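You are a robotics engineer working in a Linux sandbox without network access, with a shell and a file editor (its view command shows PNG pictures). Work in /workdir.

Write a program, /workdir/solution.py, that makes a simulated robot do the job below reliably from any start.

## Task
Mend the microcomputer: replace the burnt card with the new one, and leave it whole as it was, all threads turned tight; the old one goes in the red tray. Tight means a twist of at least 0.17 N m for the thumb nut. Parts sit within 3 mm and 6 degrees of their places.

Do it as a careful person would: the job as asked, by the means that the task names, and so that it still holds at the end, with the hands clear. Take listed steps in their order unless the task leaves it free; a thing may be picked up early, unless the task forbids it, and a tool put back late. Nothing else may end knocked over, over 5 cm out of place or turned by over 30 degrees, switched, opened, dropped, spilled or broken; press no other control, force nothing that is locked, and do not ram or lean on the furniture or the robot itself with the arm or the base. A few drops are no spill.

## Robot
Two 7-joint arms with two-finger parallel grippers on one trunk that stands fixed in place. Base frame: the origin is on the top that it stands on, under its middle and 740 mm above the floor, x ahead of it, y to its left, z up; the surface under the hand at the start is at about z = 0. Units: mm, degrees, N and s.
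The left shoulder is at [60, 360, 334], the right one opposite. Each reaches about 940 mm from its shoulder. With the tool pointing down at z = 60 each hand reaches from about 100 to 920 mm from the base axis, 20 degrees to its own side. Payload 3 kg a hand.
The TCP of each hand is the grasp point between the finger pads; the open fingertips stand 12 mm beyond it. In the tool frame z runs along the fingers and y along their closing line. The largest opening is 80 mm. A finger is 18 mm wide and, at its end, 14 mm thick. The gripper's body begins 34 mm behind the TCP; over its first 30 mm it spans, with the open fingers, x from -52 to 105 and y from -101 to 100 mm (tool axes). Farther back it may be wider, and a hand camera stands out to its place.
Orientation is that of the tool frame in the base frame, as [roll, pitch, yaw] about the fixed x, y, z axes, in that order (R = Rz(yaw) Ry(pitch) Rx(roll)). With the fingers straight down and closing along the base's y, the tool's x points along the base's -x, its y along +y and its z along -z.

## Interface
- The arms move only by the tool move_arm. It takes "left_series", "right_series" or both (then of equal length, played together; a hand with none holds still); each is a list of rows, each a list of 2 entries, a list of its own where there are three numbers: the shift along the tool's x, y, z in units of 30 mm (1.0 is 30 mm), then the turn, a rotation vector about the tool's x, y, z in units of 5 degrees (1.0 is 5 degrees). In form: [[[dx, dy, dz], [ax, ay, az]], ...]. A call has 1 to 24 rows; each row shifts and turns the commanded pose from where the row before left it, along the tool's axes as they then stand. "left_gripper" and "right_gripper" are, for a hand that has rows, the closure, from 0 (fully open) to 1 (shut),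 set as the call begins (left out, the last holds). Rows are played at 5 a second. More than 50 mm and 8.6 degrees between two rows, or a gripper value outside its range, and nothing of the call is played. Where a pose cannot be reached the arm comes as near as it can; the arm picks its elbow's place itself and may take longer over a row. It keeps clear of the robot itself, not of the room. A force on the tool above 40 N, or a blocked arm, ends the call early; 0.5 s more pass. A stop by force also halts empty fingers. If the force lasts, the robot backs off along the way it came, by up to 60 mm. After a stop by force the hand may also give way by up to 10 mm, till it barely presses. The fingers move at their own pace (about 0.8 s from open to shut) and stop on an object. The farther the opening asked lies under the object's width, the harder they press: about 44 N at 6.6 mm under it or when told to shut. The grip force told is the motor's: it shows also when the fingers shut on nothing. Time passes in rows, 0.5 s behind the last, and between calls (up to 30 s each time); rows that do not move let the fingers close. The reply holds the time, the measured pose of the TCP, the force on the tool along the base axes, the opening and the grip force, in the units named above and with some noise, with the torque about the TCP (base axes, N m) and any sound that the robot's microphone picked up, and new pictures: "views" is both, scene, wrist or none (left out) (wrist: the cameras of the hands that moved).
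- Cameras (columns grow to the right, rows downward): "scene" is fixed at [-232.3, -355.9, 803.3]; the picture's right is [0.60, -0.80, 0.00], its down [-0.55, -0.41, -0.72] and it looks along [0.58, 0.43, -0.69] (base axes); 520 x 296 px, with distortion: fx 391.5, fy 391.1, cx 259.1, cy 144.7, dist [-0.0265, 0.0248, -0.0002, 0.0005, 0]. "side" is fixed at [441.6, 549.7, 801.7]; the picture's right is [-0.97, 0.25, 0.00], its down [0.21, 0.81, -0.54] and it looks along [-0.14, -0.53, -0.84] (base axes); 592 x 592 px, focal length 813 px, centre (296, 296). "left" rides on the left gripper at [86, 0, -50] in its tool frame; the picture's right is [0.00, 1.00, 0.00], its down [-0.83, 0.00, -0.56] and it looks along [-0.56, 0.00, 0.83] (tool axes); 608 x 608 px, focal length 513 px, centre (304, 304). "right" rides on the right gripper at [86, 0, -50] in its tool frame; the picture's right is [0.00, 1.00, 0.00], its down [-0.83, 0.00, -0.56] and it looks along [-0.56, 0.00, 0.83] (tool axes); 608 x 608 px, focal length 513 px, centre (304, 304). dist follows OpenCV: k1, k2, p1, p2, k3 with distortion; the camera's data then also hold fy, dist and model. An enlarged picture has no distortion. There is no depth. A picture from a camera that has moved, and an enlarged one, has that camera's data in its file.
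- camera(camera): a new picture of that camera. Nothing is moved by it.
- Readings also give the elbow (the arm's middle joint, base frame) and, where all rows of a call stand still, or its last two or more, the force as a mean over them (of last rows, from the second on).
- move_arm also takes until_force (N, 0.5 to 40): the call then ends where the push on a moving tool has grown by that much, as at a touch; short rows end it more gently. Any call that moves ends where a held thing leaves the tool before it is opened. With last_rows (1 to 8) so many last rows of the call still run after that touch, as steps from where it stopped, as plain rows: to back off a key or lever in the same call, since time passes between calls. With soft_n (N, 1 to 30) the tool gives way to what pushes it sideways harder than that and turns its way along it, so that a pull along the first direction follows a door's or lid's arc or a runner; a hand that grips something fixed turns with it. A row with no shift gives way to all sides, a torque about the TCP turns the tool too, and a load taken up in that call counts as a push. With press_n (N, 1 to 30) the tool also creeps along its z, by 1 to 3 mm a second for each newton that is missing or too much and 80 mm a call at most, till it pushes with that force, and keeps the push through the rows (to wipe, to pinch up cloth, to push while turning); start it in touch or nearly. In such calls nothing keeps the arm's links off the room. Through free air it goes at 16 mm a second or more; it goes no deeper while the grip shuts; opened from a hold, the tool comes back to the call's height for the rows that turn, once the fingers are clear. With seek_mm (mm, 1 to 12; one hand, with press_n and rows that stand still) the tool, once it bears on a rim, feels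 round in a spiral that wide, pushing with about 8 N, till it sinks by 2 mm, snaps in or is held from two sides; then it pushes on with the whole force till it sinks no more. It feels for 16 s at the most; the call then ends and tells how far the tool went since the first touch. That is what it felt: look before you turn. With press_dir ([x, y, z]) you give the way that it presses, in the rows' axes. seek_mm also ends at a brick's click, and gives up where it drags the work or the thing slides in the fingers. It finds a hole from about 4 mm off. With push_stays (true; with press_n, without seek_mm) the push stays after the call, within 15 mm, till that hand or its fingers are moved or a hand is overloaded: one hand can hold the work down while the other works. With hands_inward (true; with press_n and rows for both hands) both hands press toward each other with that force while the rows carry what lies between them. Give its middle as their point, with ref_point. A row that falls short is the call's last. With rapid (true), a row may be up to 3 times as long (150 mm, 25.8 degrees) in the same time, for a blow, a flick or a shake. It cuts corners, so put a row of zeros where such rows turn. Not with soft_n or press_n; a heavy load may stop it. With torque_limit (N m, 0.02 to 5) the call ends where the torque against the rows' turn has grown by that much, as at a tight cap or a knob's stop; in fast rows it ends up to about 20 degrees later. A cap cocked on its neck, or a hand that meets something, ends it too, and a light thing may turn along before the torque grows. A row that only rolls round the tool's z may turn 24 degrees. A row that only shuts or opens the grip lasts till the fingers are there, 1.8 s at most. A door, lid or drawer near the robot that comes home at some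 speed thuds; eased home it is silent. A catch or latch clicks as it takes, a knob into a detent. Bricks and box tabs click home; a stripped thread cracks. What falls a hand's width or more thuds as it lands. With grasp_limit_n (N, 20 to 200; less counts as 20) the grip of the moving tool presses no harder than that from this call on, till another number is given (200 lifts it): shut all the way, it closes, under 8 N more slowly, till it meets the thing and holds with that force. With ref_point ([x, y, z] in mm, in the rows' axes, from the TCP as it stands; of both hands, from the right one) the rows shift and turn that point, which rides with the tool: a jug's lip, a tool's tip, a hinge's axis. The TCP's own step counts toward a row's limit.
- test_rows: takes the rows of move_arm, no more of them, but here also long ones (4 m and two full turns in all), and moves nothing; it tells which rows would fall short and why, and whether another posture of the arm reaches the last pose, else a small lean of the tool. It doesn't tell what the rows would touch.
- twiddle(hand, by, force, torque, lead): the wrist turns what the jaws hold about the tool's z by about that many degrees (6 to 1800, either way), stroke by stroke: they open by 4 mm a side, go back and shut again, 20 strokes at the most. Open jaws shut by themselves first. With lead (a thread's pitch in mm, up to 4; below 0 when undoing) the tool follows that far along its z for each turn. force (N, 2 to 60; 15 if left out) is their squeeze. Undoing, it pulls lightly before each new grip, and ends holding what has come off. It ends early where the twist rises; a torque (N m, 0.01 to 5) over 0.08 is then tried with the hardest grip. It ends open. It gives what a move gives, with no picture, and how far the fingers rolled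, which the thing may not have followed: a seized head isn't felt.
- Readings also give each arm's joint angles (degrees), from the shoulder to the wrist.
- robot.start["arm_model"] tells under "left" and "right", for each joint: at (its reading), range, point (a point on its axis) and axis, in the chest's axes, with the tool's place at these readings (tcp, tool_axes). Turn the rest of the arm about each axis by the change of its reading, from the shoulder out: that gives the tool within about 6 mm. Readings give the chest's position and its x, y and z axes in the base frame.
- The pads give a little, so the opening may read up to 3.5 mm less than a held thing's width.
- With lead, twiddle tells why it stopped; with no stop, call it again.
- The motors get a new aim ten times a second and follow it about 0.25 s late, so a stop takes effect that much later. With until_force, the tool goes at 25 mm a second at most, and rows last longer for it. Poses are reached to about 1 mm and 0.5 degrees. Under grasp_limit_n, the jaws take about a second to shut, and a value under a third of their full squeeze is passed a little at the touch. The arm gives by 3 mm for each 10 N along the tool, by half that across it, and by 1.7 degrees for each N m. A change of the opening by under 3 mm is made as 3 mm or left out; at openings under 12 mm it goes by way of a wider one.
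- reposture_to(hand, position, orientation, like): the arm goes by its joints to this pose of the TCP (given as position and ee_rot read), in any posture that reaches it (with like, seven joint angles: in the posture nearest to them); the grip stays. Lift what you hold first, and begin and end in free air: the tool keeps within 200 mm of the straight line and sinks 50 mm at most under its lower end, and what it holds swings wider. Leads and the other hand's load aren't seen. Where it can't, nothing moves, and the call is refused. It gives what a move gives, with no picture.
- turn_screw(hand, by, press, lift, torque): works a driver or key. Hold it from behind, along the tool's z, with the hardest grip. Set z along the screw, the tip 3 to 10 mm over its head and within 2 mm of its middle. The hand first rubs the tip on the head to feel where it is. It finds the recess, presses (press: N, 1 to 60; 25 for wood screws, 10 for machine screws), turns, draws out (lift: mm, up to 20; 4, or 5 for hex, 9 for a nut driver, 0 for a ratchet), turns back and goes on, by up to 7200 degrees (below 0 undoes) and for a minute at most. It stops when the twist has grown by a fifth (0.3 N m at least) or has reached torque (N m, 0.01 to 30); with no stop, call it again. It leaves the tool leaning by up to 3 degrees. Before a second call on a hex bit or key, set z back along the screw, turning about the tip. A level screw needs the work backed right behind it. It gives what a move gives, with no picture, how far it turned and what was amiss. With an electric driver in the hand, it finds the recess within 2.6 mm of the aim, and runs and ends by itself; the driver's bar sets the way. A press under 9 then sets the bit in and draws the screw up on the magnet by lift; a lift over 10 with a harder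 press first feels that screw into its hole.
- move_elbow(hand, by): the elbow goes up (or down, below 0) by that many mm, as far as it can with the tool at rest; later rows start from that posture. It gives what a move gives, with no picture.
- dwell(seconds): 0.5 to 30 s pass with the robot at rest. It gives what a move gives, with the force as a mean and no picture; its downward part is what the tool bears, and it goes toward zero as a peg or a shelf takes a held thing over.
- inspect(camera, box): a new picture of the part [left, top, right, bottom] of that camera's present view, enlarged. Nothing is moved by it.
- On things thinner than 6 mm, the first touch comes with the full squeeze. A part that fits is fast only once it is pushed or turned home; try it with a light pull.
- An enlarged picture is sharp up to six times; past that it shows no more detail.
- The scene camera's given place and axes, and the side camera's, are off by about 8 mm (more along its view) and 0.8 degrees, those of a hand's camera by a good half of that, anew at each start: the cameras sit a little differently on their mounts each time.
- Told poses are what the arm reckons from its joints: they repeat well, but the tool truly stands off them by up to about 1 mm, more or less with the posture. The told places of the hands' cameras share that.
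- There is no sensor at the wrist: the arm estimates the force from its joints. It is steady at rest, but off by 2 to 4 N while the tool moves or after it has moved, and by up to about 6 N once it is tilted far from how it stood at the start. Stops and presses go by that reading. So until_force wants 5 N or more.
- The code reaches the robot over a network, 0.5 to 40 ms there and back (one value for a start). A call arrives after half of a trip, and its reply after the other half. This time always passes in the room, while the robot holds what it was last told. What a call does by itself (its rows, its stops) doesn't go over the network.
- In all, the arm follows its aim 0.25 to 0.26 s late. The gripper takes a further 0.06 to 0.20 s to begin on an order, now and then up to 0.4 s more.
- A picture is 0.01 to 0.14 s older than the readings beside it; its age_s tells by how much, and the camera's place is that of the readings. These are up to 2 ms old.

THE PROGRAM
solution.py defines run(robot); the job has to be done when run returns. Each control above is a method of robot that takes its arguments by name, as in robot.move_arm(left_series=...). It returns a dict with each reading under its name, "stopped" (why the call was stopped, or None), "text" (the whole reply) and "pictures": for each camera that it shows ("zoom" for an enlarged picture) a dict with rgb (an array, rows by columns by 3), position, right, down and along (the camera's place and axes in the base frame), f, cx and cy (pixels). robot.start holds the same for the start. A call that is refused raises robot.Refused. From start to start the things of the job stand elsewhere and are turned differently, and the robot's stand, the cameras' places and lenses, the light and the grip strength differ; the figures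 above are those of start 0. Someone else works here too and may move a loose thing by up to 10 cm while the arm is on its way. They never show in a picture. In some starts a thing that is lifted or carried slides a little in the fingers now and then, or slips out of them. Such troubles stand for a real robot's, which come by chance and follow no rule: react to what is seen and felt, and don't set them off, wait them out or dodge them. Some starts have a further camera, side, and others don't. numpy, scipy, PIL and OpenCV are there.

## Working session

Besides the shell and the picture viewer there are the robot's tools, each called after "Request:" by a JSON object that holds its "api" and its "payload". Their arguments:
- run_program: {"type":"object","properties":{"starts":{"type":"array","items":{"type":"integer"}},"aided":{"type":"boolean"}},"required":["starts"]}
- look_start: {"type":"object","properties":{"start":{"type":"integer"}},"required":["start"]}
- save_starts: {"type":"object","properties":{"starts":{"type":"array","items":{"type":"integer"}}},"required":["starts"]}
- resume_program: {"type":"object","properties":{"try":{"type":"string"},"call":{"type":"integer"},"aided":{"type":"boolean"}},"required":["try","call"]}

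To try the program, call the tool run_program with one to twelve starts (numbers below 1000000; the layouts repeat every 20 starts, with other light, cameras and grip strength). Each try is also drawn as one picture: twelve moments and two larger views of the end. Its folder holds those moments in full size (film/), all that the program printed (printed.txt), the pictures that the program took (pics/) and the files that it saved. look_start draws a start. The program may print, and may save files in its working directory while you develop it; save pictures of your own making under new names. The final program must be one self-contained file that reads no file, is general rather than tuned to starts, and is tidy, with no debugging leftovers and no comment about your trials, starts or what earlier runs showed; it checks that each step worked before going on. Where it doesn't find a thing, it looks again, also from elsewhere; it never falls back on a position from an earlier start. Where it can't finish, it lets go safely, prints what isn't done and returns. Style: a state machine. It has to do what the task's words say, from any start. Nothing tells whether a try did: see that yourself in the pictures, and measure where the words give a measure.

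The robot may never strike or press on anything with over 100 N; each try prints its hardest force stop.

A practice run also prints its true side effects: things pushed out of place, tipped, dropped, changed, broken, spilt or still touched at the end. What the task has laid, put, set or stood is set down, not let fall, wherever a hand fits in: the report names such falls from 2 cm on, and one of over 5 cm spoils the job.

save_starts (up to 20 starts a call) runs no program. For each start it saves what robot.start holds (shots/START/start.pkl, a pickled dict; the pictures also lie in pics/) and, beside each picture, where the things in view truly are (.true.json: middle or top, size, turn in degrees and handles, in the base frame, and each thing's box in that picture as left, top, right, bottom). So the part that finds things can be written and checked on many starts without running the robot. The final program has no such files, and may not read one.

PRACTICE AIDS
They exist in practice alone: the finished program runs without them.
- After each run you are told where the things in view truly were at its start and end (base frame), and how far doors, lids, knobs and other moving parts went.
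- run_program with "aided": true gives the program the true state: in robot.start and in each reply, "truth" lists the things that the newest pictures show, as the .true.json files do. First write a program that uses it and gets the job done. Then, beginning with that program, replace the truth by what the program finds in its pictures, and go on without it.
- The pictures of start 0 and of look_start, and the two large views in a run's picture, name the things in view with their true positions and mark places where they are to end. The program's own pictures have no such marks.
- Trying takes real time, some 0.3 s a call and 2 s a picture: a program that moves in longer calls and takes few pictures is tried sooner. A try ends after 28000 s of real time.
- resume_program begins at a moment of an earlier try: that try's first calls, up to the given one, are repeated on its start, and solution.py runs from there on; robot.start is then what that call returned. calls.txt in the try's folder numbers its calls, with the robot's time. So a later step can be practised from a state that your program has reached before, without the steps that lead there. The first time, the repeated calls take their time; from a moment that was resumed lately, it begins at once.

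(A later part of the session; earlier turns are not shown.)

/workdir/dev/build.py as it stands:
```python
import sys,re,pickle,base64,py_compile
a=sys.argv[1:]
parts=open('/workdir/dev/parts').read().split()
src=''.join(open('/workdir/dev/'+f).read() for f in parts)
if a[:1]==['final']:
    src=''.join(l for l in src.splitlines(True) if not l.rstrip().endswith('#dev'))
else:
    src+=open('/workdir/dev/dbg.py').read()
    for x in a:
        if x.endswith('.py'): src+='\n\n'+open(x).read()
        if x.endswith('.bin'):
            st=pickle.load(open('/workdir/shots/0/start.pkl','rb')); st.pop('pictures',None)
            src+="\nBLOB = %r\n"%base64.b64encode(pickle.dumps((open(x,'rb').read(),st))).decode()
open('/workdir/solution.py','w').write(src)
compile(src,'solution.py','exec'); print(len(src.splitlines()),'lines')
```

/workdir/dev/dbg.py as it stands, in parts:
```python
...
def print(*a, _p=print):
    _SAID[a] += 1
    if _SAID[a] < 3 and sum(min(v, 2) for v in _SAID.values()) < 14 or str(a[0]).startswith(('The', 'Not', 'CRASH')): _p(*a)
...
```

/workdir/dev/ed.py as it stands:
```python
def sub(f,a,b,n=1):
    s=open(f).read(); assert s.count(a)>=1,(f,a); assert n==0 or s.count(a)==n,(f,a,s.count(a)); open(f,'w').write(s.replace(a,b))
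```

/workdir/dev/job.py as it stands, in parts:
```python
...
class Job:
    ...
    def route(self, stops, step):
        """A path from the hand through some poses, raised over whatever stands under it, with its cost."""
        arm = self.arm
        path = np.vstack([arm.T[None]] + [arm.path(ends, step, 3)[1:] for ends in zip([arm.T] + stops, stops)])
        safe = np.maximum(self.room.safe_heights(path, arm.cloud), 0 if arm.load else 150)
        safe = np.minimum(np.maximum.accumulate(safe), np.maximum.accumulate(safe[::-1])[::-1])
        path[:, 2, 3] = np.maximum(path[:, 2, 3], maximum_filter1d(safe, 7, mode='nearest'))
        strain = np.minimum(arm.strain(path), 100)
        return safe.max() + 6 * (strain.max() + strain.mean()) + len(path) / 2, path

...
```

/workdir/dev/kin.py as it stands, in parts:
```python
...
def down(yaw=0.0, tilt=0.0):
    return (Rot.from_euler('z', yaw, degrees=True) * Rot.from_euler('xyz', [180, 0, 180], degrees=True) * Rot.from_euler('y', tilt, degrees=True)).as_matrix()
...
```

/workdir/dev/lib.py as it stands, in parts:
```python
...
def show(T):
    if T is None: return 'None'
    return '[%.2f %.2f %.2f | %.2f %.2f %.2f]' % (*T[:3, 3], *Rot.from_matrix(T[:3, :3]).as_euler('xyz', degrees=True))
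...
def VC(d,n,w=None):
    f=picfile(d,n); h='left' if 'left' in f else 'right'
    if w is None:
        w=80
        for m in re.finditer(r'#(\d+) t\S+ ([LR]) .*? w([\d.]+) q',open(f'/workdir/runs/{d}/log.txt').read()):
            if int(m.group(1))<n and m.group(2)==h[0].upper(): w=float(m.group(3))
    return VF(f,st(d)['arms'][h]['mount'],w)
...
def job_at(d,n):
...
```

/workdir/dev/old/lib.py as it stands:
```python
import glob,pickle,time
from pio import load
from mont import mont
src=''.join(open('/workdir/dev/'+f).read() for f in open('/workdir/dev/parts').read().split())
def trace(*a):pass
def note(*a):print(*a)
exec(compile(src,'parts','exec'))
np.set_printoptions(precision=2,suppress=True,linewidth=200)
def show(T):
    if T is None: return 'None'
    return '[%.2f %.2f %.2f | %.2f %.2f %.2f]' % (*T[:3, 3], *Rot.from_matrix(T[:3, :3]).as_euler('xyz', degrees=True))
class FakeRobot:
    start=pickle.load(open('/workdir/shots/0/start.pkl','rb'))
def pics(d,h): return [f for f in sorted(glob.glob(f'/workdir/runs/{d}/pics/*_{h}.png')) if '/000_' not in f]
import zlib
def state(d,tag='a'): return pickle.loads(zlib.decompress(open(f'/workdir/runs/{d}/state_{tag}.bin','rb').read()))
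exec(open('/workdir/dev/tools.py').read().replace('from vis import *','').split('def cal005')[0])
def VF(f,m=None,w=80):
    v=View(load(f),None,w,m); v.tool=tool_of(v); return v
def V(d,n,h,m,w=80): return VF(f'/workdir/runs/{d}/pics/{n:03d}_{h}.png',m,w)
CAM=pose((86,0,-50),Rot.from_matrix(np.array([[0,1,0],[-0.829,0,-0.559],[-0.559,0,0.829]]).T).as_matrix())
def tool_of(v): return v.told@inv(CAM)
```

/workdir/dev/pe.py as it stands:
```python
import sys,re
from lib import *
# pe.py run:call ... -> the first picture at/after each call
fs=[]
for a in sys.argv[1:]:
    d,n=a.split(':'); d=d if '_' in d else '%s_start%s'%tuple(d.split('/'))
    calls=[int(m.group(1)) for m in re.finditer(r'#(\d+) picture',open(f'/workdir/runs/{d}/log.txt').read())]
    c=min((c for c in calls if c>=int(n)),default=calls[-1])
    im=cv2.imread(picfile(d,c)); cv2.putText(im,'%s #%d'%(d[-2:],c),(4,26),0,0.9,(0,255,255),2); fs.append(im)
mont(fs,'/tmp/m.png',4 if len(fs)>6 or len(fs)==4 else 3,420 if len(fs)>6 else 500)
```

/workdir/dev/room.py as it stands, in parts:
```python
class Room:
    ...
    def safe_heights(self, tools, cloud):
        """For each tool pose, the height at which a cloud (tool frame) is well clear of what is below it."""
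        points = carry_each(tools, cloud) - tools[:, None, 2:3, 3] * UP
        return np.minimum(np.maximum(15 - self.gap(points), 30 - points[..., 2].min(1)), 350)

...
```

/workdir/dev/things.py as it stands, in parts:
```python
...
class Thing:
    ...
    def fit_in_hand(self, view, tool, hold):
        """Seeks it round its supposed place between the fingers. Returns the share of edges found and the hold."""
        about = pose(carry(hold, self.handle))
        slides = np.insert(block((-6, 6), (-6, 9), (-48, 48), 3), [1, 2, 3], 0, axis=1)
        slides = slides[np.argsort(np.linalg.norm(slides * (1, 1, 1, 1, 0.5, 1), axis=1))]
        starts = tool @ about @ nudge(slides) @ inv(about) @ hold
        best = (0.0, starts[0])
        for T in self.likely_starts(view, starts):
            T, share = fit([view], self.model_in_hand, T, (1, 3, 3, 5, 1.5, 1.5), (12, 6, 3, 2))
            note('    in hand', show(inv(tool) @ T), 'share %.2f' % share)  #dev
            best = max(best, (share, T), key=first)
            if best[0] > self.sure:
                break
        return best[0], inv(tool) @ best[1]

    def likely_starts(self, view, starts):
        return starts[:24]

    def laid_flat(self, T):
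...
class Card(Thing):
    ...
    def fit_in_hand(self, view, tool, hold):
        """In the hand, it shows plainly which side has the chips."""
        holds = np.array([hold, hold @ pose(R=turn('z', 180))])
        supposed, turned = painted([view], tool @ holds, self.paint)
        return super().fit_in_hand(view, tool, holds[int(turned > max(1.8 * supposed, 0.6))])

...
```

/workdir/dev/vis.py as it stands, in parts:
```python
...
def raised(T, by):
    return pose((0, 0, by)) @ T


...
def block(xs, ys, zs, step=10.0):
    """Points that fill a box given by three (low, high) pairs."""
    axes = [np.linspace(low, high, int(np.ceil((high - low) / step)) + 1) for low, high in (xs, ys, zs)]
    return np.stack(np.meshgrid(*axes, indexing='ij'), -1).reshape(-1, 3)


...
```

```bash
cd /workdir/dev; sed -e 's/ q\[[^]]*\]//' ../runs/024_start105/log.txt | cut -c1-170 | awk '/in hand/{n++; if(n>6) next} {print}' | head -50; python pe.py 024/105:160 024/105:168
```

```text
  #0 t0.0 L __init__<__init__<develop p[567.8 220.2 290.0] y0.0 F[0.0, 0.0, 0.0] T0.0 w79.9 
  #0 t0.0 R __init__<__init__<develop p[543.1 -358.7 312.8] y0.0 F[0.0, 0.0, 0.0] T0.0 w79.9 
STATE put the lid aside call 160
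    spot [532.00 500.00 0.00 | 0.00 0.00 -45.00]
  #161 t289.3 L travel<touch_bench<put_down p[532.9 500.0 48.1] y-45.2 F[0.3, 0.7, -0.5] T0.08 w13.3 
  #162 t291.0 L feel<lower<touch_bench p[532.3 500.3 33.0] y-44.8 F[-0.2, 0.3, 0.0] T0.12 w13.3 stopped in row 5 (left hand): the force on the tool changed by as much as 
TROUBLE put the lid aside something was in the way of the lid
  #163 t292.9 L feel<lift<back_off p[531.8 500.3 49.3] y-44.8 F[-0.8, -0.1, -1.1] T-0.03 w13.3 
  #164 picture {'camera': 'left'}
    in hand [-1.01 -0.84 16.45 | 179.57 0.43 91.26] share 0.18
    in hand [0.35 -0.52 15.05 | -177.32 -0.91 90.80] share 0.27
    in hand [-1.96 -0.50 15.65 | 174.98 -0.12 90.07] share 0.34
    in hand [1.02 -0.12 15.77 | -171.01 -0.09 90.12] share 0.26
    in hand [0.03 -0.53 19.33 | -177.35 1.06 89.35] share 0.26
    in hand [-2.03 -1.51 16.48 | 174.15 0.81 91.46] share 0.26
    hold [-0.49 0.00 15.72 | -179.90 0.00 90.00] lean -0.1 share 0.34
    TRUE lid [532.2 499.9  44.1] err [ 0.2 -0.1 15.1] yaw 45.2/-45.0 tilt 0.4/0
STATE put the lid aside call 164
    spot [452.00 372.00 0.00 | 0.00 0.00 -45.00]
  #165 t295.9 L travel<touch_bench<put_down p[451.9 372.0 47.9] y-45.2 F[0.3, 1.9, -0.2] T0.05 w13.3 
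  #166 t297.7 L feel<lower<touch_bench p[452.0 372.2 32.8] y-45.3 F[0.2, 1.3, 0.6] T0.0 w13.3 stopped in row 5 (left hand): the force on the tool changed by as much as wa
TROUBLE put the lid aside something was in the way of the lid
  #167 t299.6 L feel<lift<back_off p[451.9 372.0 49.4] y-45.2 F[-0.1, 1.1, -1.0] T-0.06 w13.3 
  #168 picture {'camera': 'left'}
    hold [-0.49 0.00 15.72 | -179.90 0.00 90.00] lean -0.1 share 0.33
    TRUE lid [452.3 371.6  44.2] err [ 0.3  0.6 15.2] yaw 44.8/-45.0 tilt 0.1/0
STATE put the lid aside call 168
    spot [532.00 500.00 0.00 | 0.00 0.00 -45.00]
  #169 t302.6 L travel<touch_bench<put_down p[531.9 500.3 46.7] y-44.9 F[-0.5, 0.0, -0.7] T0.2 w13.3 
  #170 t304.2 L feel<lower<touch_bench p[532.2 500.2 32.8] y-44.8 F[0.4, 1.4, 1.0] T0.22 w13.3 stopped in row 4 (left hand): the force on the tool changed by as much as w
TROUBLE put the lid aside something was in the way of the lid
  #171 t306.1 L feel<lift<back_off p[531.8 500.3 48.5] y-44.8 F[-0.2, 0.5, 0.7] T-0.05 w13.3 
  #172 picture {'camera': 'left'}
    hold [-0.49 0.00 15.72 | -179.90 0.00 90.00] lean -0.1 share 0.36
    TRUE lid [532.2 499.9  43.3] err [ 0.2 -0.1 15.3] yaw 45.2/-45.0 tilt 0.1/0
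STATE put the lid aside call 172
    spot [452.00 372.00 0.00 | 0.00 0.00 -45.00]
  #173 t309.0 L travel<touch_bench<put_down p[451.2 372.3 47.9] y-45.2 F[0.8, 0.7, -0.8] T-0.03 w13.3 
  #174 t310.8 L feel<lower<touch_bench p[452.9 372.1 32.5] y-44.8 F[0.1, 1.4, -0.5] T0.05 w13.3 stopped in row 5 (left hand): the force on the tool changed by as much as 
TROUBLE put the lid aside something was in the way of the lid
  #175 t312.7 L feel<lift<back_off p[453.0 371.5 48.7] y-44.8 F[0.7, 1.6, -0.3] T-0.09 w13.3 
  #176 picture {'camera': 'left'}
    hold [-0.49 0.00 15.72 | -179.90 0.00 90.00] lean -0.1 share 0.30
    TRUE lid [453.4 371.1  43.5] err [ 0.4  0.1 14.5] yaw 45.2/-45.0 tilt 0.1/0
STATE put the lid aside call 176
    spot [532.00 500.00 0.00 | 0.00 0.00 -45.00]
  #177 t315.6 L travel<touch_bench<put_down p[532.4 500.5 48.3] y-44.8 F[-0.7, 1.2, -0.5] T0.0 w13.3 
  #178 t317.4 L feel<lower<touch_bench p[532.5 500.4 32.3] y-45.3 F[0.9, -0.3, -0.6] T0.24 w13.3 stopped in row 5 (left hand): the force on the tool changed by as much as
TROUBLE put the lid aside something was in the way of the lid
  #179 t319.3 L feel<lift<back_off p[531.6 500.1 48.5] y-45.3 F[-0.1, 1.2, -1.6] T-0.03 w13.3 
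```

View /tmp/m.png

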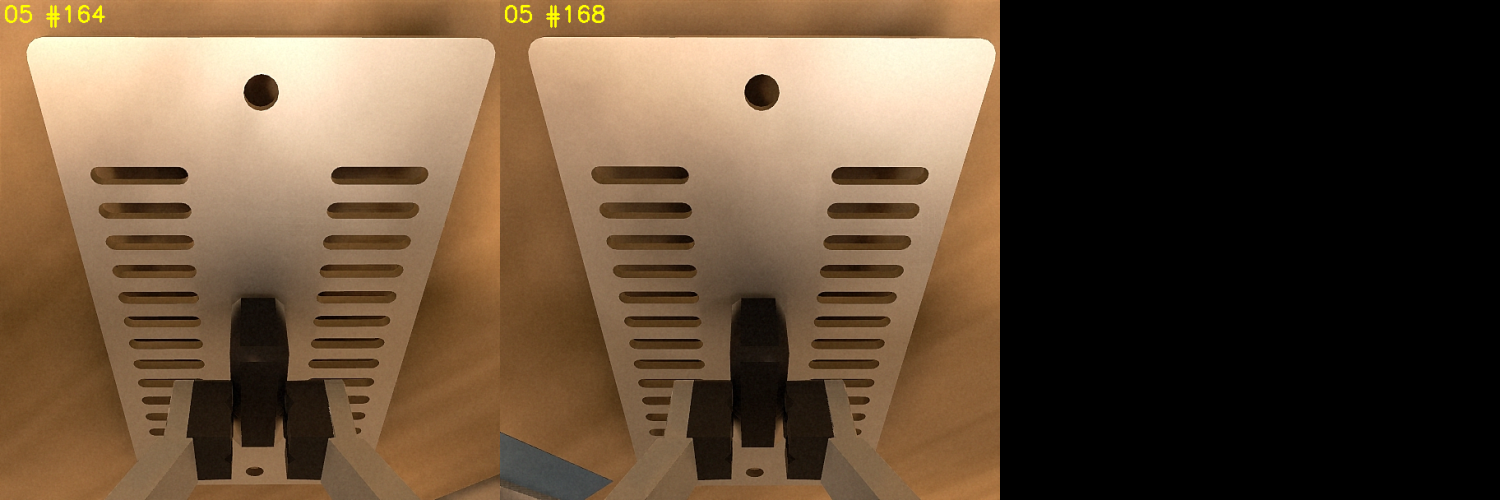

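```bash
cd /workdir/dev; ./py <<'EOF'
from ed import sub
sub('things.py','''        return starts[:24]
''','''        """Most often it has kept its place or sunk straight down."""
        return [*(raised(starts[0], -depth) for depth in range(0, 24, 3)), *starts[1:24]]
''')
sub('things.py','block((-6, 6), (-6, 9), (-48, 48), 3)','block((-9, 9), (-6, 15), (-48, 48), 3)')
EOF
cat > t10.py <<'EOF'
from lib import *
job=job_at('024_start105',160)
for n in (164,168,172):
    v=VC('024_start105',n,13.3); t=time.time()
    share,hold=job.lid.fit_in_hand(v,v.tool,job.left.hold); print(share,show(hold),time.time()-t)
EOF
./py < t10.py
```

```text
1.0 [0.53 -0.09 30.85 | -179.30 -0.19 90.16] 0.15108847618103027
1.0 [0.46 -0.04 30.79 | -179.52 0.01 90.23] 0.14859914779663086
1.0 [0.47 -0.00 30.67 | -179.57 0.09 90.21] 0.1581404209136963
```

```bash
cd /workdir/dev; ./py <<'EOF'
from ed import sub
sub('job.py','''        safe = np.maximum(self.room.safe_heights(path, arm.cloud), 0 if arm.load else 150)
''','''        safe = self.room.safe_heights(path, arm.cloud)
        safe = safe + 10 if arm.load else np.maximum(safe, 150)
''')
EOF
python build.py
```

```text
2077 lines
```

Request:
{"api": "run_program", "payload": {"starts": [112,113,114,115,116,117,118,119,121,125,127,129]}}

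```text
start 112: the program ran to its end; ended at 847 s after 434 calls; force stops 0; side effects: none; picture: runs/025_start112/film.png
truly, at the start (base frame, mm): cage lid middle [230.0, 40.0, 115.0], turned -90.0 degrees; processor card middle [230.0, 82.0, 66.0], turned -90.0 degrees; new card middle [269.0, 215.0, 41.0], turned -66.0 degrees; program card middle [230.0, 26.0, 66.0], turned -90.0 degrees; serial card middle [230.0, -2.0, 66.0], turned -90.0 degrees; thumb nut middle [230.0, 112.0, 114.0], turned -90.0 degrees; thumb nut middle [230.0, -32.0, 114.0], turned -90.0 degrees; burnt card middle [230.0, 54.0, 66.0], turned -90.0 degrees; red tray top [247.0, -162.0, 4.0], turned 0.0 degrees; leaflet middle [501.0, 22.0, 133.0], turned -106.0 degrees; leaflet middle [590.0, -470.0, 133.0], turned -90.0 degrees; white rig board middle [373.0, -310.0, 11.0], turned -88.0 degrees; card stand middle [269.0, 215.0, 22.0], turned -66.0 degrees
truly, at the end (base frame, mm): cage lid middle [229.0, 40.0, 115.0], turned -91.0 degrees; processor card middle [230.0, 82.0, 66.0], turned -91.0 degrees; new card middle [230.0, 54.0, 66.0], turned -91.0 degrees; program card middle [229.0, 26.0, 66.0], turned -91.0 degrees; serial card middle [228.0, -2.0, 66.0], turned -91.0 degrees; thumb nut middle [231.0, 112.0, 114.0], turned 108.0 degrees; thumb nut middle [228.0, -32.0, 114.0], turned 143.0 degrees; burnt card middle [245.0, -168.0, 7.0], turned -119.0 degrees; red tray top [247.0, -163.0, 4.0], turned 0.0 degrees; black cartridge middle [220.0, -926.0, 9.0], turned -84.0 degrees; pink chip case middle [217.0, -1004.0, 10.0], turned -95.0 degrees; white kit box left side middle [108.0, -1082.0, 2.0], turned to 0.0 degrees (shut 90.0, open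 0.0); white kit box left back ear middle [203.0, -1082.0, 2.0], turned to 0.0 degrees (shut 90.0, open 0.0); white kit box left front ear middle [10.0, -1082.0, 2.0], turned to -0.0 degrees (shut 90.0, open 0.0)
truly, parts that move: white kit box left side turns from 90 (shut) to 0 (open) degrees: 0 at the start, 0 to 0 on the way, 0 at the end; white kit box left back ear turns from 90 (shut) to 0 (open) degrees: 0 at the start, 0 to 0 on the way, 0 at the end; white kit box left front ear turns from 90 (shut) to 0 (open) degrees: -0 at the start, -0 to -0 on the way, -0 at the end
The microcomputer is mended.

start 113: the program ran to its end; ended at 774 s after 450 calls; force stops 0; side effects: none; picture: runs/025_start113/film.png
truly, at the start (base frame, mm): cage lid middle [280.0, 40.0, 115.0], turned -90.0 degrees; new card middle [292.0, 207.0, 41.0], turned -72.0 degrees; thumb nut middle [280.0, 112.0, 114.0], turned -90.0 degrees; thumb nut middle [280.0, -32.0, 114.0], turned -90.0 degrees; red tray top [332.0, -161.0, 4.0], turned 86.0 degrees; leaflet middle [577.0, 145.0, 133.0], turned -71.0 degrees; leaflet middle [640.0, -470.0, 133.0], turned -90.0 degrees; white rig board middle [423.0, -310.0, 11.0], turned -88.0 degrees; card stand middle [292.0, 207.0, 22.0], turned -72.0 degrees; red tray middle [332.0, -161.0, 13.0], turned -94.0 degrees; red rig board middle [333.0, -310.0, 11.0], turned -93.0 degrees; card cage middle [280.0, 40.0, 58.0], turned -90.0 degrees
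truly, at the end (base frame, mm): cage lid middle [277.0, 38.0, 115.0], turned -89.0 degrees; new card middle [277.0, 52.0, 66.0], turned -90.0 degrees; program card middle [277.0, 24.0, 66.0], turned -90.0 degrees; serial card middle [277.0, -4.0, 66.0], turned -90.0 degrees; thumb nut middle [277.0, 110.0, 114.0], turned 144.0 degrees; thumb nut middle [278.0, -34.0, 114.0], turned -82.0 degrees; burnt card middle [328.0, -173.0, 7.0], turned -113.0 degrees; red tray top [332.0, -161.0, 4.0], turned 86.0 degrees; black cartridge middle [270.0, -926.0, 9.0], turned -84.0 degrees; white kit box left side middle [159.0, -1082.0, 2.0], turned to 0.0 degrees (shut 90.0, open 0.0); white kit box left front ear middle [61.0, -1082.0, 2.0], turned to -0.0 degrees (shut 90.0, open 0.0); pink chip case middle [267.0, -1004.0, 10.0], turned -95.0 degrees; white kit box left back ear middle [254.0, -1082.0, 2.0], turned to 0.0 degrees (shut 90.0, open 0.0)
truly, parts that move: white kit box left side turns from 90 (shut) to 0 (open) degrees: 0 at the start, 0 to 0 on the way, 0 at the end; white kit box left front ear turns from 90 (shut) to 0 (open) degrees: -0 at the start, -0 to -0 on the way, -0 at the end; white kit box left back ear turns from 90 (shut) to 0 (open) degrees: 0 at the start, 0 to 0 on the way, 0 at the end
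put the right nut aside: the right nut slipped out of the fingers
The microcomputer is mended.

start 114: the program ran to its end; ended at 834 s after 450 calls; force stops 1, the hardest at 40 N; side effects: none; picture: runs/025_start114/film.png
truly, at the start (base frame, mm): cage lid middle [230.0, -10.0, 115.0], turned -90.0 degrees; processor card middle [230.0, 32.0, 66.0], turned -90.0 degrees; new card middle [145.0, 135.0, 41.0], turned -127.0 degrees; program card middle [230.0, -24.0, 66.0], turned -90.0 degrees; serial card middle [230.0, -52.0, 66.0], turned -90.0 degrees; thumb nut middle [230.0, 62.0, 114.0], turned -90.0 degrees; thumb nut middle [230.0, -82.0, 114.0], turned -90.0 degrees; burnt card middle [230.0, 4.0, 66.0], turned -90.0 degrees; red tray top [290.0, -223.0, 4.0], turned 96.0 degrees; leaflet middle [544.0, -53.0, 133.0], turned -77.0 degrees; white rig board middle [373.0, -360.0, 11.0], turned -88.0 degrees; leaflet middle [590.0, -520.0, 133.0], turned -90.0 degrees; red tray middle [290.0, -223.0, 13.0], turned -84.0 degrees; red rig board middle [283.0, -360.0, 11.0], turned -93.0 degrees; nylon spacer middle [211.0, -307.0, 8.0], turned -90.0 degrees; nylon spacer middle [207.0, -350.0, 8.0], turned -90.0 degrees
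truly, at the end (base frame, mm): cage lid middle [226.0, -10.0, 115.0], turned -93.0 degrees; processor card middle [228.0, 32.0, 66.0], turned -92.0 degrees; new card middle [227.0, 4.0, 66.0], turned -92.0 degrees; program card middle [226.0, -24.0, 66.0], turned -92.0 degrees; serial card middle [225.0, -52.0, 66.0], turned -92.0 degrees; thumb nut middle [230.0, 62.0, 114.0], turned -122.0 degrees; thumb nut middle [224.0, -82.0, 114.0], turned -178.0 degrees; burnt card middle [287.0, -234.0, 7.0], turned -102.0 degrees; red tray top [290.0, -223.0, 4.0], turned 96.0 degrees; black cartridge middle [220.0, -976.0, 9.0], turned -84.0 degrees; pink chip case middle [217.0, -1054.0, 10.0], turned -95.0 degrees; white kit box left side middle [108.0, -1132.0, 2.0], turned to 0.0 degrees (shut 90.0, open 0.0); white kit box left back ear middle [203.0, -1132.0, 2.0], turned to 0.0 degrees (shut 90.0, open 0.0); white kit box left front ear middle [10.0, -1132.0, 2.0], turned to -0.0 degrees (shut 90.0, open 0.0)
truly, parts that move: white kit box left side turns from 90 (shut) to 0 (open) degrees: 0 at the start, 0 to 0 on the way, 0 at the end; white kit box left back ear turns from 90 (shut) to 0 (open) degrees: 0 at the start, 0 to 0 on the way, 0 at the end; white kit box left front ear turns from 90 (shut) to 0 (open) degrees: -0 at the start, -0 to -0 on the way, -0 at the end
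set the left nut on its stud: the left nut is not where it was
The microcomputer is mended.

start 115: the program ran to its end; ended at 2018 s after 1200 calls; force stops 0; side effects: none; picture: runs/025_start115/film.png
truly, at the start (base frame, mm): cage lid middle [180.0, -10.0, 115.0], turned -90.0 degrees; processor card middle [180.0, 32.0, 66.0], turned -90.0 degrees; new card middle [128.0, 171.0, 41.0], turned -86.0 degrees; program card middle [180.0, -24.0, 66.0], turned -90.0 degrees; serial card middle [180.0, -52.0, 66.0], turned -90.0 degrees; thumb nut middle [180.0, 62.0, 114.0], turned -90.0 degrees; thumb nut middle [180.0, -82.0, 114.0], turned -90.0 degrees; burnt card middle [180.0, 4.0, 66.0], turned -90.0 degrees; red tray top [140.0, -199.0, 4.0], turned 114.0 degrees; leaflet middle [417.0, -26.0, 133.0], turned -72.0 degrees; leaflet middle [540.0, -520.0, 133.0], turned -90.0 degrees; white rig board middle [323.0, -360.0, 11.0], turned -88.0 degrees
truly, at the end (base frame, mm): cage lid middle [177.0, -11.0, 115.0], turned -90.0 degrees; processor card middle [177.0, 32.0, 66.0], turned -90.0 degrees; new card middle [177.0, 4.0, 66.0], turned -90.0 degrees; program card middle [177.0, -24.0, 66.0], turned -90.0 degrees; serial card middle [177.0, -52.0, 66.0], turned -90.0 degrees; thumb nut middle [177.0, 62.0, 114.0], turned -93.0 degrees; thumb nut middle [177.0, -82.0, 114.0], turned -170.0 degrees; burnt card middle [146.0, -214.0, 7.0], turned -74.0 degrees; red tray top [140.0, -199.0, 4.0], turned 114.0 degrees; card cage middle [177.0, -10.0, 58.0], turned -90.0 degrees; card stand middle [128.0, 172.0, 22.0], turned -86.0 degrees; leaflet middle [426.0, -40.0, 133.0], turned -74.0 degrees; red tray middle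 [140.0, -199.0, 13.0], turned -66.0 degrees; nylon spacer middle [161.0, -307.0, 8.0], turned -90.0 degrees; nylon spacer middle [157.0, -350.0, 8.0], turned -90.0 degrees; red rig board middle [233.0, -360.0, 11.0], turned -93.0 degrees
truly, parts that move: white kit box left back ear turns from 90 (shut) to 0 (open) degrees: 0 at the start, 0 to 0 on the way, 0 at the end; white kit box left side turns from 90 (shut) to 0 (open) degrees: 0 at the start, 0 to 0 on the way, 0 at the end
put the new card in its slot: the new card cannot be got into a good grip
put the new card in its slot: the new card cannot be got into a good grip
press the new card home: the new card has not snapped in
tighten the left nut: the left nut is not tight yet
CRASH RuntimeError('call limit')

start 116: the program ran to its end; ended at 911 s after 549 calls; force stops 0; side effects: none; picture: runs/025_start116/film.png
truly, at the start (base frame, mm): cage lid middle [280.0, 90.0, 115.0], turned -90.0 degrees; processor card middle [280.0, 132.0, 66.0], turned -90.0 degrees; new card middle [152.0, 185.0, 41.0], turned -81.0 degrees; program card middle [280.0, 76.0, 66.0], turned -90.0 degrees; serial card middle [280.0, 48.0, 66.0], turned -90.0 degrees; thumb nut middle [280.0, 162.0, 114.0], turned -90.0 degrees; thumb nut middle [280.0, 18.0, 114.0], turned -90.0 degrees; burnt card middle [280.0, 104.0, 66.0], turned -90.0 degrees; red tray top [326.0, -106.0, 4.0], turned 92.0 degrees; leaflet middle [640.0, -420.0, 133.0], turned -90.0 degrees; leaflet middle [575.0, 127.0, 133.0], turned -108.0 degrees
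truly, at the end (base frame, mm): cage lid middle [277.0, 89.0, 115.0], turned -88.0 degrees; processor card middle [275.0, 132.0, 66.0], turned -88.0 degrees; new card middle [276.0, 104.0, 66.0], turned -88.0 degrees; program card middle [277.0, 76.0, 66.0], turned -88.0 degrees; serial card middle [278.0, 48.0, 66.0], turned -88.0 degrees; thumb nut middle [274.0, 162.0, 114.0], turned -170.0 degrees; thumb nut middle [279.0, 18.0, 114.0], turned -161.0 degrees; burnt card middle [323.0, -118.0, 7.0], turned -107.0 degrees; red tray top [326.0, -106.0, 4.0], turned 92.0 degrees; white kit box left side middle [158.0, -1032.0, 2.0], turned to 0.0 degrees (shut 90.0, open 0.0); white kit box left front ear middle [60.0, -1032.0, 2.0], turned to -0.0 degrees (shut 90.0, open 0.0); pink chip case middle [267.0, -954.0, 10.0], turned -95.0 degrees; black cartridge middle [270.0, -876.0, 9.0], turned -84.0 degrees; white kit box left back ear middle [253.0, -1032.0, 2.0], turned to 0.0 degrees (shut 90.0, open 0.0); white kit box middle [158.0, -1140.0, 2.0], turned -90.0 degrees; white kit box front wall middle [63.0, -1140.0, 2.0], turned to -0.0 degrees (shut 90.0, open 0.0)
truly, parts that move: white kit box left side turns from 90 (shut) to 0 (open) degrees: 0 at the start, 0 to 0 on the way, 0 at the end; white kit box left front ear turns from 90 (shut) to 0 (open) degrees: -0 at the start, -0 to -0 on the way, -0 at the end; white kit box left back ear turns from 90 (shut) to 0 (open) degrees: 0 at the start, 0 to 0 on the way, 0 at the end; white kit box front wall turns from 90 (shut) to 0 (open) degrees: -0 at the start, -0 to -0 on the way, -0 at the end
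put the new card in its slot: the new card does not go into its slot
press the new card home: the new card has not snapped in
put the new card in its slot: the new card does not go into its slot
put the lid on: the lid slipped out of the fingers
set the left nut on its stud: the left nut slipped out of the fingers
The microcomputer is mended.

start 117: the program ran to its end; ended at 909 s after 451 calls; force stops 0; side effects: none; picture: runs/025_start117/film.png
truly, at the start (base frame, mm): cage lid middle [230.0, 40.0, 115.0], turned -90.0 degrees; processor card middle [230.0, 82.0, 66.0], turned -90.0 degrees; new card middle [313.0, 207.0, 41.0], turned -126.0 degrees; program card middle [230.0, 26.0, 66.0], turned -90.0 degrees; serial card middle [230.0, -2.0, 66.0], turned -90.0 degrees; thumb nut middle [230.0, 112.0, 114.0], turned -90.0 degrees; thumb nut middle [230.0, -32.0, 114.0], turned -90.0 degrees; burnt card middle [230.0, 54.0, 66.0], turned -90.0 degrees; red tray top [305.0, -158.0, 4.0], turned 111.0 degrees; leaflet middle [553.0, 69.0, 133.0], turned -94.0 degrees; card stand middle [313.0, 207.0, 22.0], turned -126.0 degrees; red tray middle [305.0, -158.0, 13.0], turned -69.0 degrees; white rig board middle [373.0, -310.0, 11.0], turned -88.0 degrees; leaflet middle [590.0, -470.0, 133.0], turned -90.0 degrees
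truly, at the end (base frame, mm): cage lid middle [228.0, 38.0, 115.0], turned -89.0 degrees; processor card middle [227.0, 81.0, 66.0], turned -89.0 degrees; new card middle [227.0, 53.0, 66.0], turned -89.0 degrees; program card middle [228.0, 25.0, 66.0], turned -89.0 degrees; serial card middle [228.0, -3.0, 66.0], turned -89.0 degrees; thumb nut middle [226.0, 111.0, 114.0], turned 145.0 degrees; thumb nut middle [229.0, -33.0, 114.0], turned -176.0 degrees; burnt card middle [299.0, -171.0, 7.0], turned -119.0 degrees; red tray top [305.0, -158.0, 4.0], turned 111.0 degrees; black cartridge middle [220.0, -926.0, 9.0], turned -84.0 degrees; pink chip case middle [217.0, -1004.0, 10.0], turned -95.0 degrees; white kit box left side middle [109.0, -1082.0, 2.0], turned to 0.0 degrees (shut 90.0, open 0.0); white kit box left back ear middle [204.0, -1082.0, 2.0], turned to 0.0 degrees (shut 90.0, open 0.0); white kit box left front ear middle [11.0, -1082.0, 2.0], turned to -0.0 degrees (shut 90.0, open 0.0)
truly, parts that move: white kit box left side turns from 90 (shut) to 0 (open) degrees: 0 at the start, 0 to 0 on the way, 0 at the end; white kit box left back ear turns from 90 (shut) to 0 (open) degrees: 0 at the start, 0 to 0 on the way, 0 at the end; white kit box left front ear turns from 90 (shut) to 0 (open) degrees: -0 at the start, -0 to -0 on the way, -0 at the end
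tighten the right nut: the right nut is not tight yet
The microcomputer is mended.

start 118: the program ran to its end; ended at 961 s after 503 calls; force stops 0; side effects: none; picture: runs/025_start118/film.png
truly, at the start (base frame, mm): cage lid middle [230.0, 90.0, 115.0], turned -90.0 degrees; processor card middle [230.0, 132.0, 66.0], turned -90.0 degrees; new card middle [102.0, 117.0, 41.0], turned -128.0 degrees; program card middle [230.0, 76.0, 66.0], turned -90.0 degrees; serial card middle [230.0, 48.0, 66.0], turned -90.0 degrees; thumb nut middle [230.0, 162.0, 114.0], turned -90.0 degrees; thumb nut middle [230.0, 18.0, 114.0], turned -90.0 degrees; burnt card middle [230.0, 104.0, 66.0], turned -90.0 degrees; red tray top [263.0, -102.0, 4.0], turned 118.0 degrees; leaflet middle [515.0, 185.0, 133.0], turned -85.0 degrees; white rig board middle [373.0, -260.0, 11.0], turned -88.0 degrees; leaflet middle [590.0, -420.0, 133.0], turned -90.0 degrees; red tray middle [263.0, -102.0, 13.0], turned -62.0 degrees; red rig board middle [283.0, -260.0, 11.0], turned -93.0 degrees; card cage middle [230.0, 90.0, 58.0], turned -90.0 degrees
truly, at the end (base frame, mm): cage lid middle [227.0, 87.0, 115.0], turned -90.0 degrees; processor card middle [227.0, 130.0, 66.0], turned -90.0 degrees; new card middle [227.0, 102.0, 66.0], turned -90.0 degrees; program card middle [228.0, 74.0, 66.0], turned -90.0 degrees; serial card middle [228.0, 46.0, 66.0], turned -90.0 degrees; thumb nut middle [227.0, 160.0, 114.0], turned -45.0 degrees; thumb nut middle [228.0, 16.0, 114.0], turned -161.0 degrees; burnt card middle [255.0, -117.0, 7.0], turned -121.0 degrees; red tray top [263.0, -102.0, 4.0], turned 118.0 degrees; pink chip case middle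 [217.0, -954.0, 10.0], turned -95.0 degrees; white kit box left side middle [108.0, -1032.0, 2.0], turned to 0.0 degrees (shut 90.0, open 0.0); black cartridge middle [220.0, -876.0, 9.0], turned -84.0 degrees; white kit box left back ear middle [203.0, -1032.0, 2.0], turned to 0.0 degrees (shut 90.0, open 0.0); white kit box left front ear middle [10.0, -1032.0, 2.0], turned to -0.0 degrees (shut 90.0, open 0.0); white kit box middle [108.0, -1140.0, 2.0], turned -90.0 degrees; white kit box left lid wing middle [297.0, -1042.0, 2.0], turned to 0.0 degrees (shut 90.0, open 0.0)
truly, parts that move: white kit box left side turns from 90 (shut) to 0 (open) degrees: 0 at the start, 0 to 0 on the way, 0 at the end; white kit box left back ear turns from 90 (shut) to 0 (open) degrees: 0 at the start, 0 to 0 on the way, 0 at the end; white kit box left front ear turns from 90 (shut) to 0 (open) degrees: -0 at the start, -0 to -0 on the way, -0 at the end; white kit box left lid wing turns from 90 (shut) to 0 (open) degrees: 0 at the start, 0 to 0 on the way, 0 at the end
put the lid on: the lid has moved
put the lid on: the lid has moved
The microcomputer is mended.

start 119: the program ran to its end; ended at 780 s after 427 calls; force stops 0; side effects: none; picture: runs/025_start119/film.png
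truly, at the start (base frame, mm): cage lid middle [230.0, 90.0, 115.0], turned -90.0 degrees; processor card middle [230.0, 132.0, 66.0], turned -90.0 degrees; new card middle [272.0, 271.0, 41.0], turned -87.0 degrees; program card middle [230.0, 76.0, 66.0], turned -90.0 degrees; serial card middle [230.0, 48.0, 66.0], turned -90.0 degrees; thumb nut middle [230.0, 162.0, 114.0], turned -90.0 degrees; thumb nut middle [230.0, 18.0, 114.0], turned -90.0 degrees; burnt card middle [230.0, 104.0, 66.0], turned -90.0 degrees; red tray top [176.0, -107.0, 4.0], turned 90.0 degrees; leaflet middle [517.0, 87.0, 133.0], turned -96.0 degrees; card stand middle [272.0, 271.0, 22.0], turned -87.0 degrees; leaflet middle [590.0, -420.0, 133.0], turned -90.0 degrees; red rig board middle [283.0, -260.0, 11.0], turned -93.0 degrees
truly, at the end (base frame, mm): cage lid middle [228.0, 90.0, 115.0], turned -89.0 degrees; processor card middle [228.0, 132.0, 66.0], turned -89.0 degrees; new card middle [228.0, 104.0, 66.0], turned -89.0 degrees; program card middle [229.0, 76.0, 66.0], turned -89.0 degrees; serial card middle [229.0, 48.0, 66.0], turned -89.0 degrees; thumb nut middle [227.0, 162.0, 114.0], turned 148.0 degrees; thumb nut middle [230.0, 18.0, 114.0], turned 146.0 degrees; burnt card middle [181.0, -123.0, 7.0], turned -67.0 degrees; red tray top [176.0, -107.0, 4.0], turned 90.0 degrees; pink chip case middle [217.0, -954.0, 10.0], turned -95.0 degrees; white kit box left side middle [109.0, -1032.0, 2.0], turned to 0.0 degrees (shut 90.0, open 0.0); black cartridge middle [220.0, -876.0, 9.0], turned -84.0 degrees; white kit box left back ear middle [204.0, -1032.0, 2.0], turned to 0.0 degrees (shut 90.0, open 0.0); white kit box left front ear middle [11.0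, -1032.0, 2.0], turned to -0.0 degrees (shut 90.0, open 0.0); teal t-shirt middle [255.0, 790.0, 24.0], its own corners (two of the hem, then the upper outer ends) [[270.0, 781.0, 28.0], [63.0, 824.0, 2.0], [185.0, 892.0, 1.0], [265.0, 888.0, 69.0]], the middle of its top edge [187.0, 943.0, 24.0], 21% lying open; white kit box middle [109.0, -1140.0, 2.0], turned -90.0 degrees
truly, parts that move: white kit box left side turns from 90 (shut) to 0 (open) degrees: 0 at the start, 0 to 0 on the way, 0 at the end; white kit box left back ear turns from 90 (shut) to 0 (open) degrees: 0 at the start, 0 to 0 on the way, 0 at the end; white kit box left front ear turns from 90 (shut) to 0 (open) degrees: -0 at the start, -0 to -0 on the way, -0 at the end
The microcomputer is mended.

start 121: the program ran to its end; ended at 833 s after 452 calls; force stops 0; side effects: none; picture: runs/025_start121/film.png
truly, at the start (base frame, mm): cage lid middle [180.0, 40.0, 115.0], turned -90.0 degrees; new card middle [89.0, 186.0, 41.0], turned -96.0 degrees; thumb nut middle [180.0, 112.0, 114.0], turned -90.0 degrees; thumb nut middle [180.0, -32.0, 114.0], turned -90.0 degrees; red tray top [114.0, -157.0, 4.0], turned 69.0 degrees; leaflet middle [444.0, 163.0, 133.0], turned -86.0 degrees; leaflet middle [540.0, -470.0, 133.0], turned -90.0 degrees; white rig board middle [323.0, -310.0, 11.0], turned -88.0 degrees
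truly, at the end (base frame, mm): cage lid middle [179.0, 38.0, 115.0], turned -91.0 degrees; new card middle [179.0, 52.0, 66.0], turned -91.0 degrees; program card middle [179.0, 24.0, 66.0], turned -91.0 degrees; serial card middle [178.0, -4.0, 66.0], turned -91.0 degrees; thumb nut middle [180.0, 110.0, 114.0], turned 82.0 degrees; thumb nut middle [178.0, -34.0, 114.0], turned -162.0 degrees; burnt card middle [117.0, -172.0, 7.0], turned -81.0 degrees; red tray top [114.0, -157.0, 4.0], turned 69.0 degrees; black cartridge middle [170.0, -926.0, 9.0], turned -84.0 degrees; pink chip case middle [167.0, -1004.0, 10.0], turned -95.0 degrees; white kit box left back ear middle [153.0, -1082.0, 2.0], turned to 0.0 degrees (shut 90.0, open 0.0); white kit box left side middle [58.0, -1082.0, 2.0], turned to 0.0 degrees (shut 90.0, open 0.0); teal t-shirt middle [205.0, 740.0, 24.0], its own corners (two of the hem, then the upper outer ends) [[221.0, 731.0, 28.0], [13.0, 774.0, 2.0], [135.0, 842.0, 1.0], [216.0, 838.0, 69.0]], the middle of its top edge [137.0, 893.0, 24.0], 21% lying open; white kit box left lid wing middle [247.0, -1092.0, 2.0], turned to 0.0 degrees (shut 90.0, open 0.0); white kit box left front ear middle [-40.0, -1082.0, 2.0], turned to -0.0 degrees (shut 90.0, open 0.0)
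truly, parts that move: white kit box left side turns from 90 (shut) to 0 (open) degrees: 0 at the start, 0 to 0 on the way, 0 at the end; white kit box left front ear turns from 90 (shut) to 0 (open) degrees: -0 at the start, -0 to -0 on the way, -0 at the end; white kit box left back ear turns from 90 (shut) to 0 (open) degrees: 0 at the start, 0 to 0 on the way, 0 at the end; white kit box left lid wing turns from 90 (shut) to 0 (open) degrees: 0 at the start, 0 to 0 on the way, 0 at the end
The microcomputer is mended.

start 125: the program ran to its end; ended at 730 s after 427 calls; force stops 0; side effects: none; picture: runs/025_start125/film.png
truly, at the start (base frame, mm): cage lid middle [230.0, -10.0, 115.0], turned -90.0 degrees; processor card middle [230.0, 32.0, 66.0], turned -90.0 degrees; new card middle [196.0, 158.0, 41.0], turned -74.0 degrees; program card middle [230.0, -24.0, 66.0], turned -90.0 degrees; serial card middle [230.0, -52.0, 66.0], turned -90.0 degrees; thumb nut middle [230.0, 62.0, 114.0], turned -90.0 degrees; thumb nut middle [230.0, -82.0, 114.0], turned -90.0 degrees; burnt card middle [230.0, 4.0, 66.0], turned -90.0 degrees; red tray top [259.0, -207.0, 4.0], turned 124.0 degrees; leaflet middle [544.0, 1.0, 133.0], turned -86.0 degrees; leaflet middle [590.0, -520.0, 133.0], turned -90.0 degrees; white rig board middle [373.0, -360.0, 11.0], turned -88.0 degrees; red rig board middle [283.0, -360.0, 11.0], turned -93.0 degrees; rig base middle [305.0, -520.0, 48.0], turned -90.0 degrees; red tray middle [259.0, -207.0, 13.0], turned -56.0 degrees; nylon spacer middle [211.0, -307.0, 8.0], turned -90.0 degrees
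truly, at the end (base frame, mm): cage lid middle [230.0, -9.0, 115.0], turned -92.0 degrees; processor card middle [231.0, 33.0, 66.0], turned -92.0 degrees; new card middle [230.0, 5.0, 66.0], turned -92.0 degrees; program card middle [229.0, -23.0, 66.0], turned -92.0 degrees; serial card middle [229.0, -51.0, 66.0], turned -92.0 degrees; thumb nut middle [232.0, 63.0, 114.0], turned 135.0 degrees; thumb nut middle [228.0, -81.0, 114.0], turned -166.0 degrees; burnt card middle [253.0, -223.0, 7.0], turned -119.0 degrees; red tray top [259.0, -207.0, 4.0], turned 124.0 degrees; black cartridge middle [220.0, -976.0, 9.0], turned -84.0 degrees; pink chip case middle [217.0, -1054.0, 10.0], turned -95.0 degrees; white kit box left side middle [108.0, -1132.0, 2.0], turned to 0.0 degrees (shut 90.0, open 0.0); white kit box left back ear middle [203.0, -1132.0, 2.0], turned to 0.0 degrees (shut 90.0, open 0.0)
truly, parts that move: white kit box left side turns from 90 (shut) to 0 (open) degrees: 0 at the start, 0 to 0 on the way, 0 at the end; white kit box left front ear turns from 90 (shut) to 0 (open) degrees: -0 at the start, -0 to -0 on the way, -0 at the end; white kit box left back ear turns from 90 (shut) to 0 (open) degrees: 0 at the start, 0 to 0 on the way, 0 at the end
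The microcomputer is mended.

start 127: the program ran to its end; ended at 897 s after 487 calls; force stops 0; side effects: none; picture: runs/025_start127/film.png
truly, at the start (base frame, mm): cage lid middle [280.0, 90.0, 115.0], turned -90.0 degrees; processor card middle [280.0, 132.0, 66.0], turned -90.0 degrees; new card middle [156.0, 141.0, 41.0], turned -102.0 degrees; program card middle [280.0, 76.0, 66.0], turned -90.0 degrees; serial card middle [280.0, 48.0, 66.0], turned -90.0 degrees; thumb nut middle [280.0, 162.0, 114.0], turned -90.0 degrees; thumb nut middle [280.0, 18.0, 114.0], turned -90.0 degrees; burnt card middle [280.0, 104.0, 66.0], turned -90.0 degrees; red tray top [248.0, -94.0, 4.0], turned 98.0 degrees; leaflet middle [637.0, 73.0, 133.0], turned -92.0 degrees; card cage middle [280.0, 90.0, 58.0], turned -90.0 degrees; white rig board middle [423.0, -260.0, 11.0], turned -88.0 degrees; red tray middle [248.0, -94.0, 13.0], turned -82.0 degrees; red rig board middle [333.0, -260.0, 11.0], turned -93.0 degrees; nylon spacer middle [261.0, -207.0, 8.0], turned -90.0 degrees
truly, at the end (base frame, mm): cage lid middle [281.0, 87.0, 115.0], turned -91.0 degrees; processor card middle [282.0, 129.0, 66.0], turned -91.0 degrees; new card middle [281.0, 101.0, 66.0], turned -91.0 degrees; program card middle [281.0, 73.0, 66.0], turned -91.0 degrees; serial card middle [281.0, 45.0, 66.0], turned -91.0 degrees; thumb nut middle [282.0, 160.0, 114.0], turned 137.0 degrees; thumb nut middle [280.0, 16.0, 114.0], turned -115.0 degrees; burnt card middle [249.0, -93.0, 7.0], turned -141.0 degrees; red tray top [248.0, -94.0, 4.0], turned 98.0 degrees; white kit box left side middle [158.0, -1032.0, 2.0], turned to 0.0 degrees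 (shut 90.0, open 0.0); white kit box left front ear middle [60.0, -1032.0, 2.0], turned to -0.0 degrees (shut 90.0, open 0.0); pink chip case middle [267.0, -954.0, 10.0], turned -95.0 degrees; black cartridge middle [270.0, -876.0, 9.0], turned -84.0 degrees; white kit box left back ear middle [253.0, -1032.0, 2.0], turned to 0.0 degrees (shut 90.0, open 0.0); white kit box middle [158.0, -1140.0, 2.0], turned -90.0 degrees; white kit box front wall middle [63.0, -1140.0, 2.0], turned to -0.0 degrees (shut 90.0, open 0.0)
truly, parts that move: white kit box left side turns from 90 (shut) to 0 (open) degrees: 0 at the start, 0 to 0 on the way, 0 at the end; white kit box left front ear turns from 90 (shut) to 0 (open) degrees: -0 at the start, -0 to -0 on the way, -0 at the end; white kit box left back ear turns from 90 (shut) to 0 (open) degrees: 0 at the start, 0 to 0 on the way, 0 at the end; white kit box front wall turns from 90 (shut) to 0 (open) degrees: -0 at the start, -0 to -0 on the way, -0 at the end
put the right nut aside: the right nut is not where it was
set the right nut on its stud: the right nut is not where it was
The microcomputer is mended.

start 129: the program ran to its end; ended at 1000 s after 502 calls; force stops 0; side effects: none; picture: runs/025_start129/film.png
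truly, at the start (base frame, mm): cage lid middle [180.0, 40.0, 115.0], turned -90.0 degrees; processor card middle [180.0, 82.0, 66.0], turned -90.0 degrees; new card middle [198.0, 197.0, 41.0], turned -109.0 degrees; program card middle [180.0, 26.0, 66.0], turned -90.0 degrees; serial card middle [180.0, -2.0, 66.0], turned -90.0 degrees; thumb nut middle [180.0, 112.0, 114.0], turned -90.0 degrees; thumb nut middle [180.0, -32.0, 114.0], turned -90.0 degrees; burnt card middle [180.0, 54.0, 66.0], turned -90.0 degrees; red tray top [161.0, -127.0, 4.0], turned 100.0 degrees; leaflet middle [426.0, 8.0, 133.0], turned -94.0 degrees; white rig board middle [323.0, -310.0, 11.0], turned -88.0 degrees; leaflet middle [540.0, -470.0, 133.0], turned -90.0 degrees
truly, at the end (base frame, mm): cage lid middle [452.0, 355.0, 13.0], turned -90.0 degrees; processor card middle [180.0, 82.0, 66.0], turned -90.0 degrees; new card middle [180.0, 54.0, 67.0], turned -117.0 degrees; program card middle [180.0, 26.0, 66.0], turned -90.0 degrees; serial card middle [180.0, -2.0, 66.0], turned -90.0 degrees; thumb nut middle [293.0, 276.0, 9.0], turned -92.0 degrees; thumb nut middle [259.0, -92.0, 9.0], turned -89.0 degrees; burnt card middle [168.0, -143.0, 7.0], turned -69.0 degrees; red tray top [161.0, -127.0, 4.0], turned 100.0 degrees; black cartridge middle [170.0, -926.0, 9.0], turned -84.0 degrees; pink chip case middle [167.0, -1004.0, 10.0], turned -95.0 degrees; white kit box left back ear middle [153.0, -1082.0, 2.0], turned to 0.0 degrees (shut 90.0, open 0.0); white kit box left side middle [58.0, -1082.0, 2.0], turned to 0.0 degrees (shut 90.0, open 0.0); teal t-shirt middle [205.0, 740.0, 24.0], its own corners (two of the hem, then the upper outer ends) [[221.0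, 731.0, 28.0], [13.0, 774.0, 2.0], [135.0, 842.0, 1.0], [216.0, 838.0, 69.0]], the middle of its top edge [137.0, 893.0, 24.0], 21% lying open; white kit box left lid wing middle [247.0, -1092.0, 2.0], turned to 0.0 degrees (shut 90.0, open 0.0); white kit box left front ear middle [-40.0, -1082.0, 2.0], turned to -0.0 degrees (shut 90.0, open 0.0)
truly, parts that move: white kit box left back ear turns from 90 (shut) to 0 (open) degrees: 0 at the start, 0 to 0 on the way, 0 at the end; white kit box left side turns from 90 (shut) to 0 (open) degrees: 0 at the start, 0 to 0 on the way, 0 at the end; white kit box left lid wing turns from 90 (shut) to 0 (open) degrees: 0 at the start, 0 to 0 on the way, 0 at the end; white kit box left front ear turns from 90 (shut) to 0 (open) degrees: -0 at the start, -0 to -0 on the way, -0 at the end
put the new card in its slot: the new card slipped out of the fingers
put the new card in its slot: the fingers missed the new card
put the new card in its slot: the fingers missed the new card
put the new card in its slot: the new card is not where it was
Not done: put the new card in its slot; press the new card home; put the lid on; set the right nut on its stud; tighten the right nut; set the left nut on its stud; tighten the left nut; take the hands away
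```

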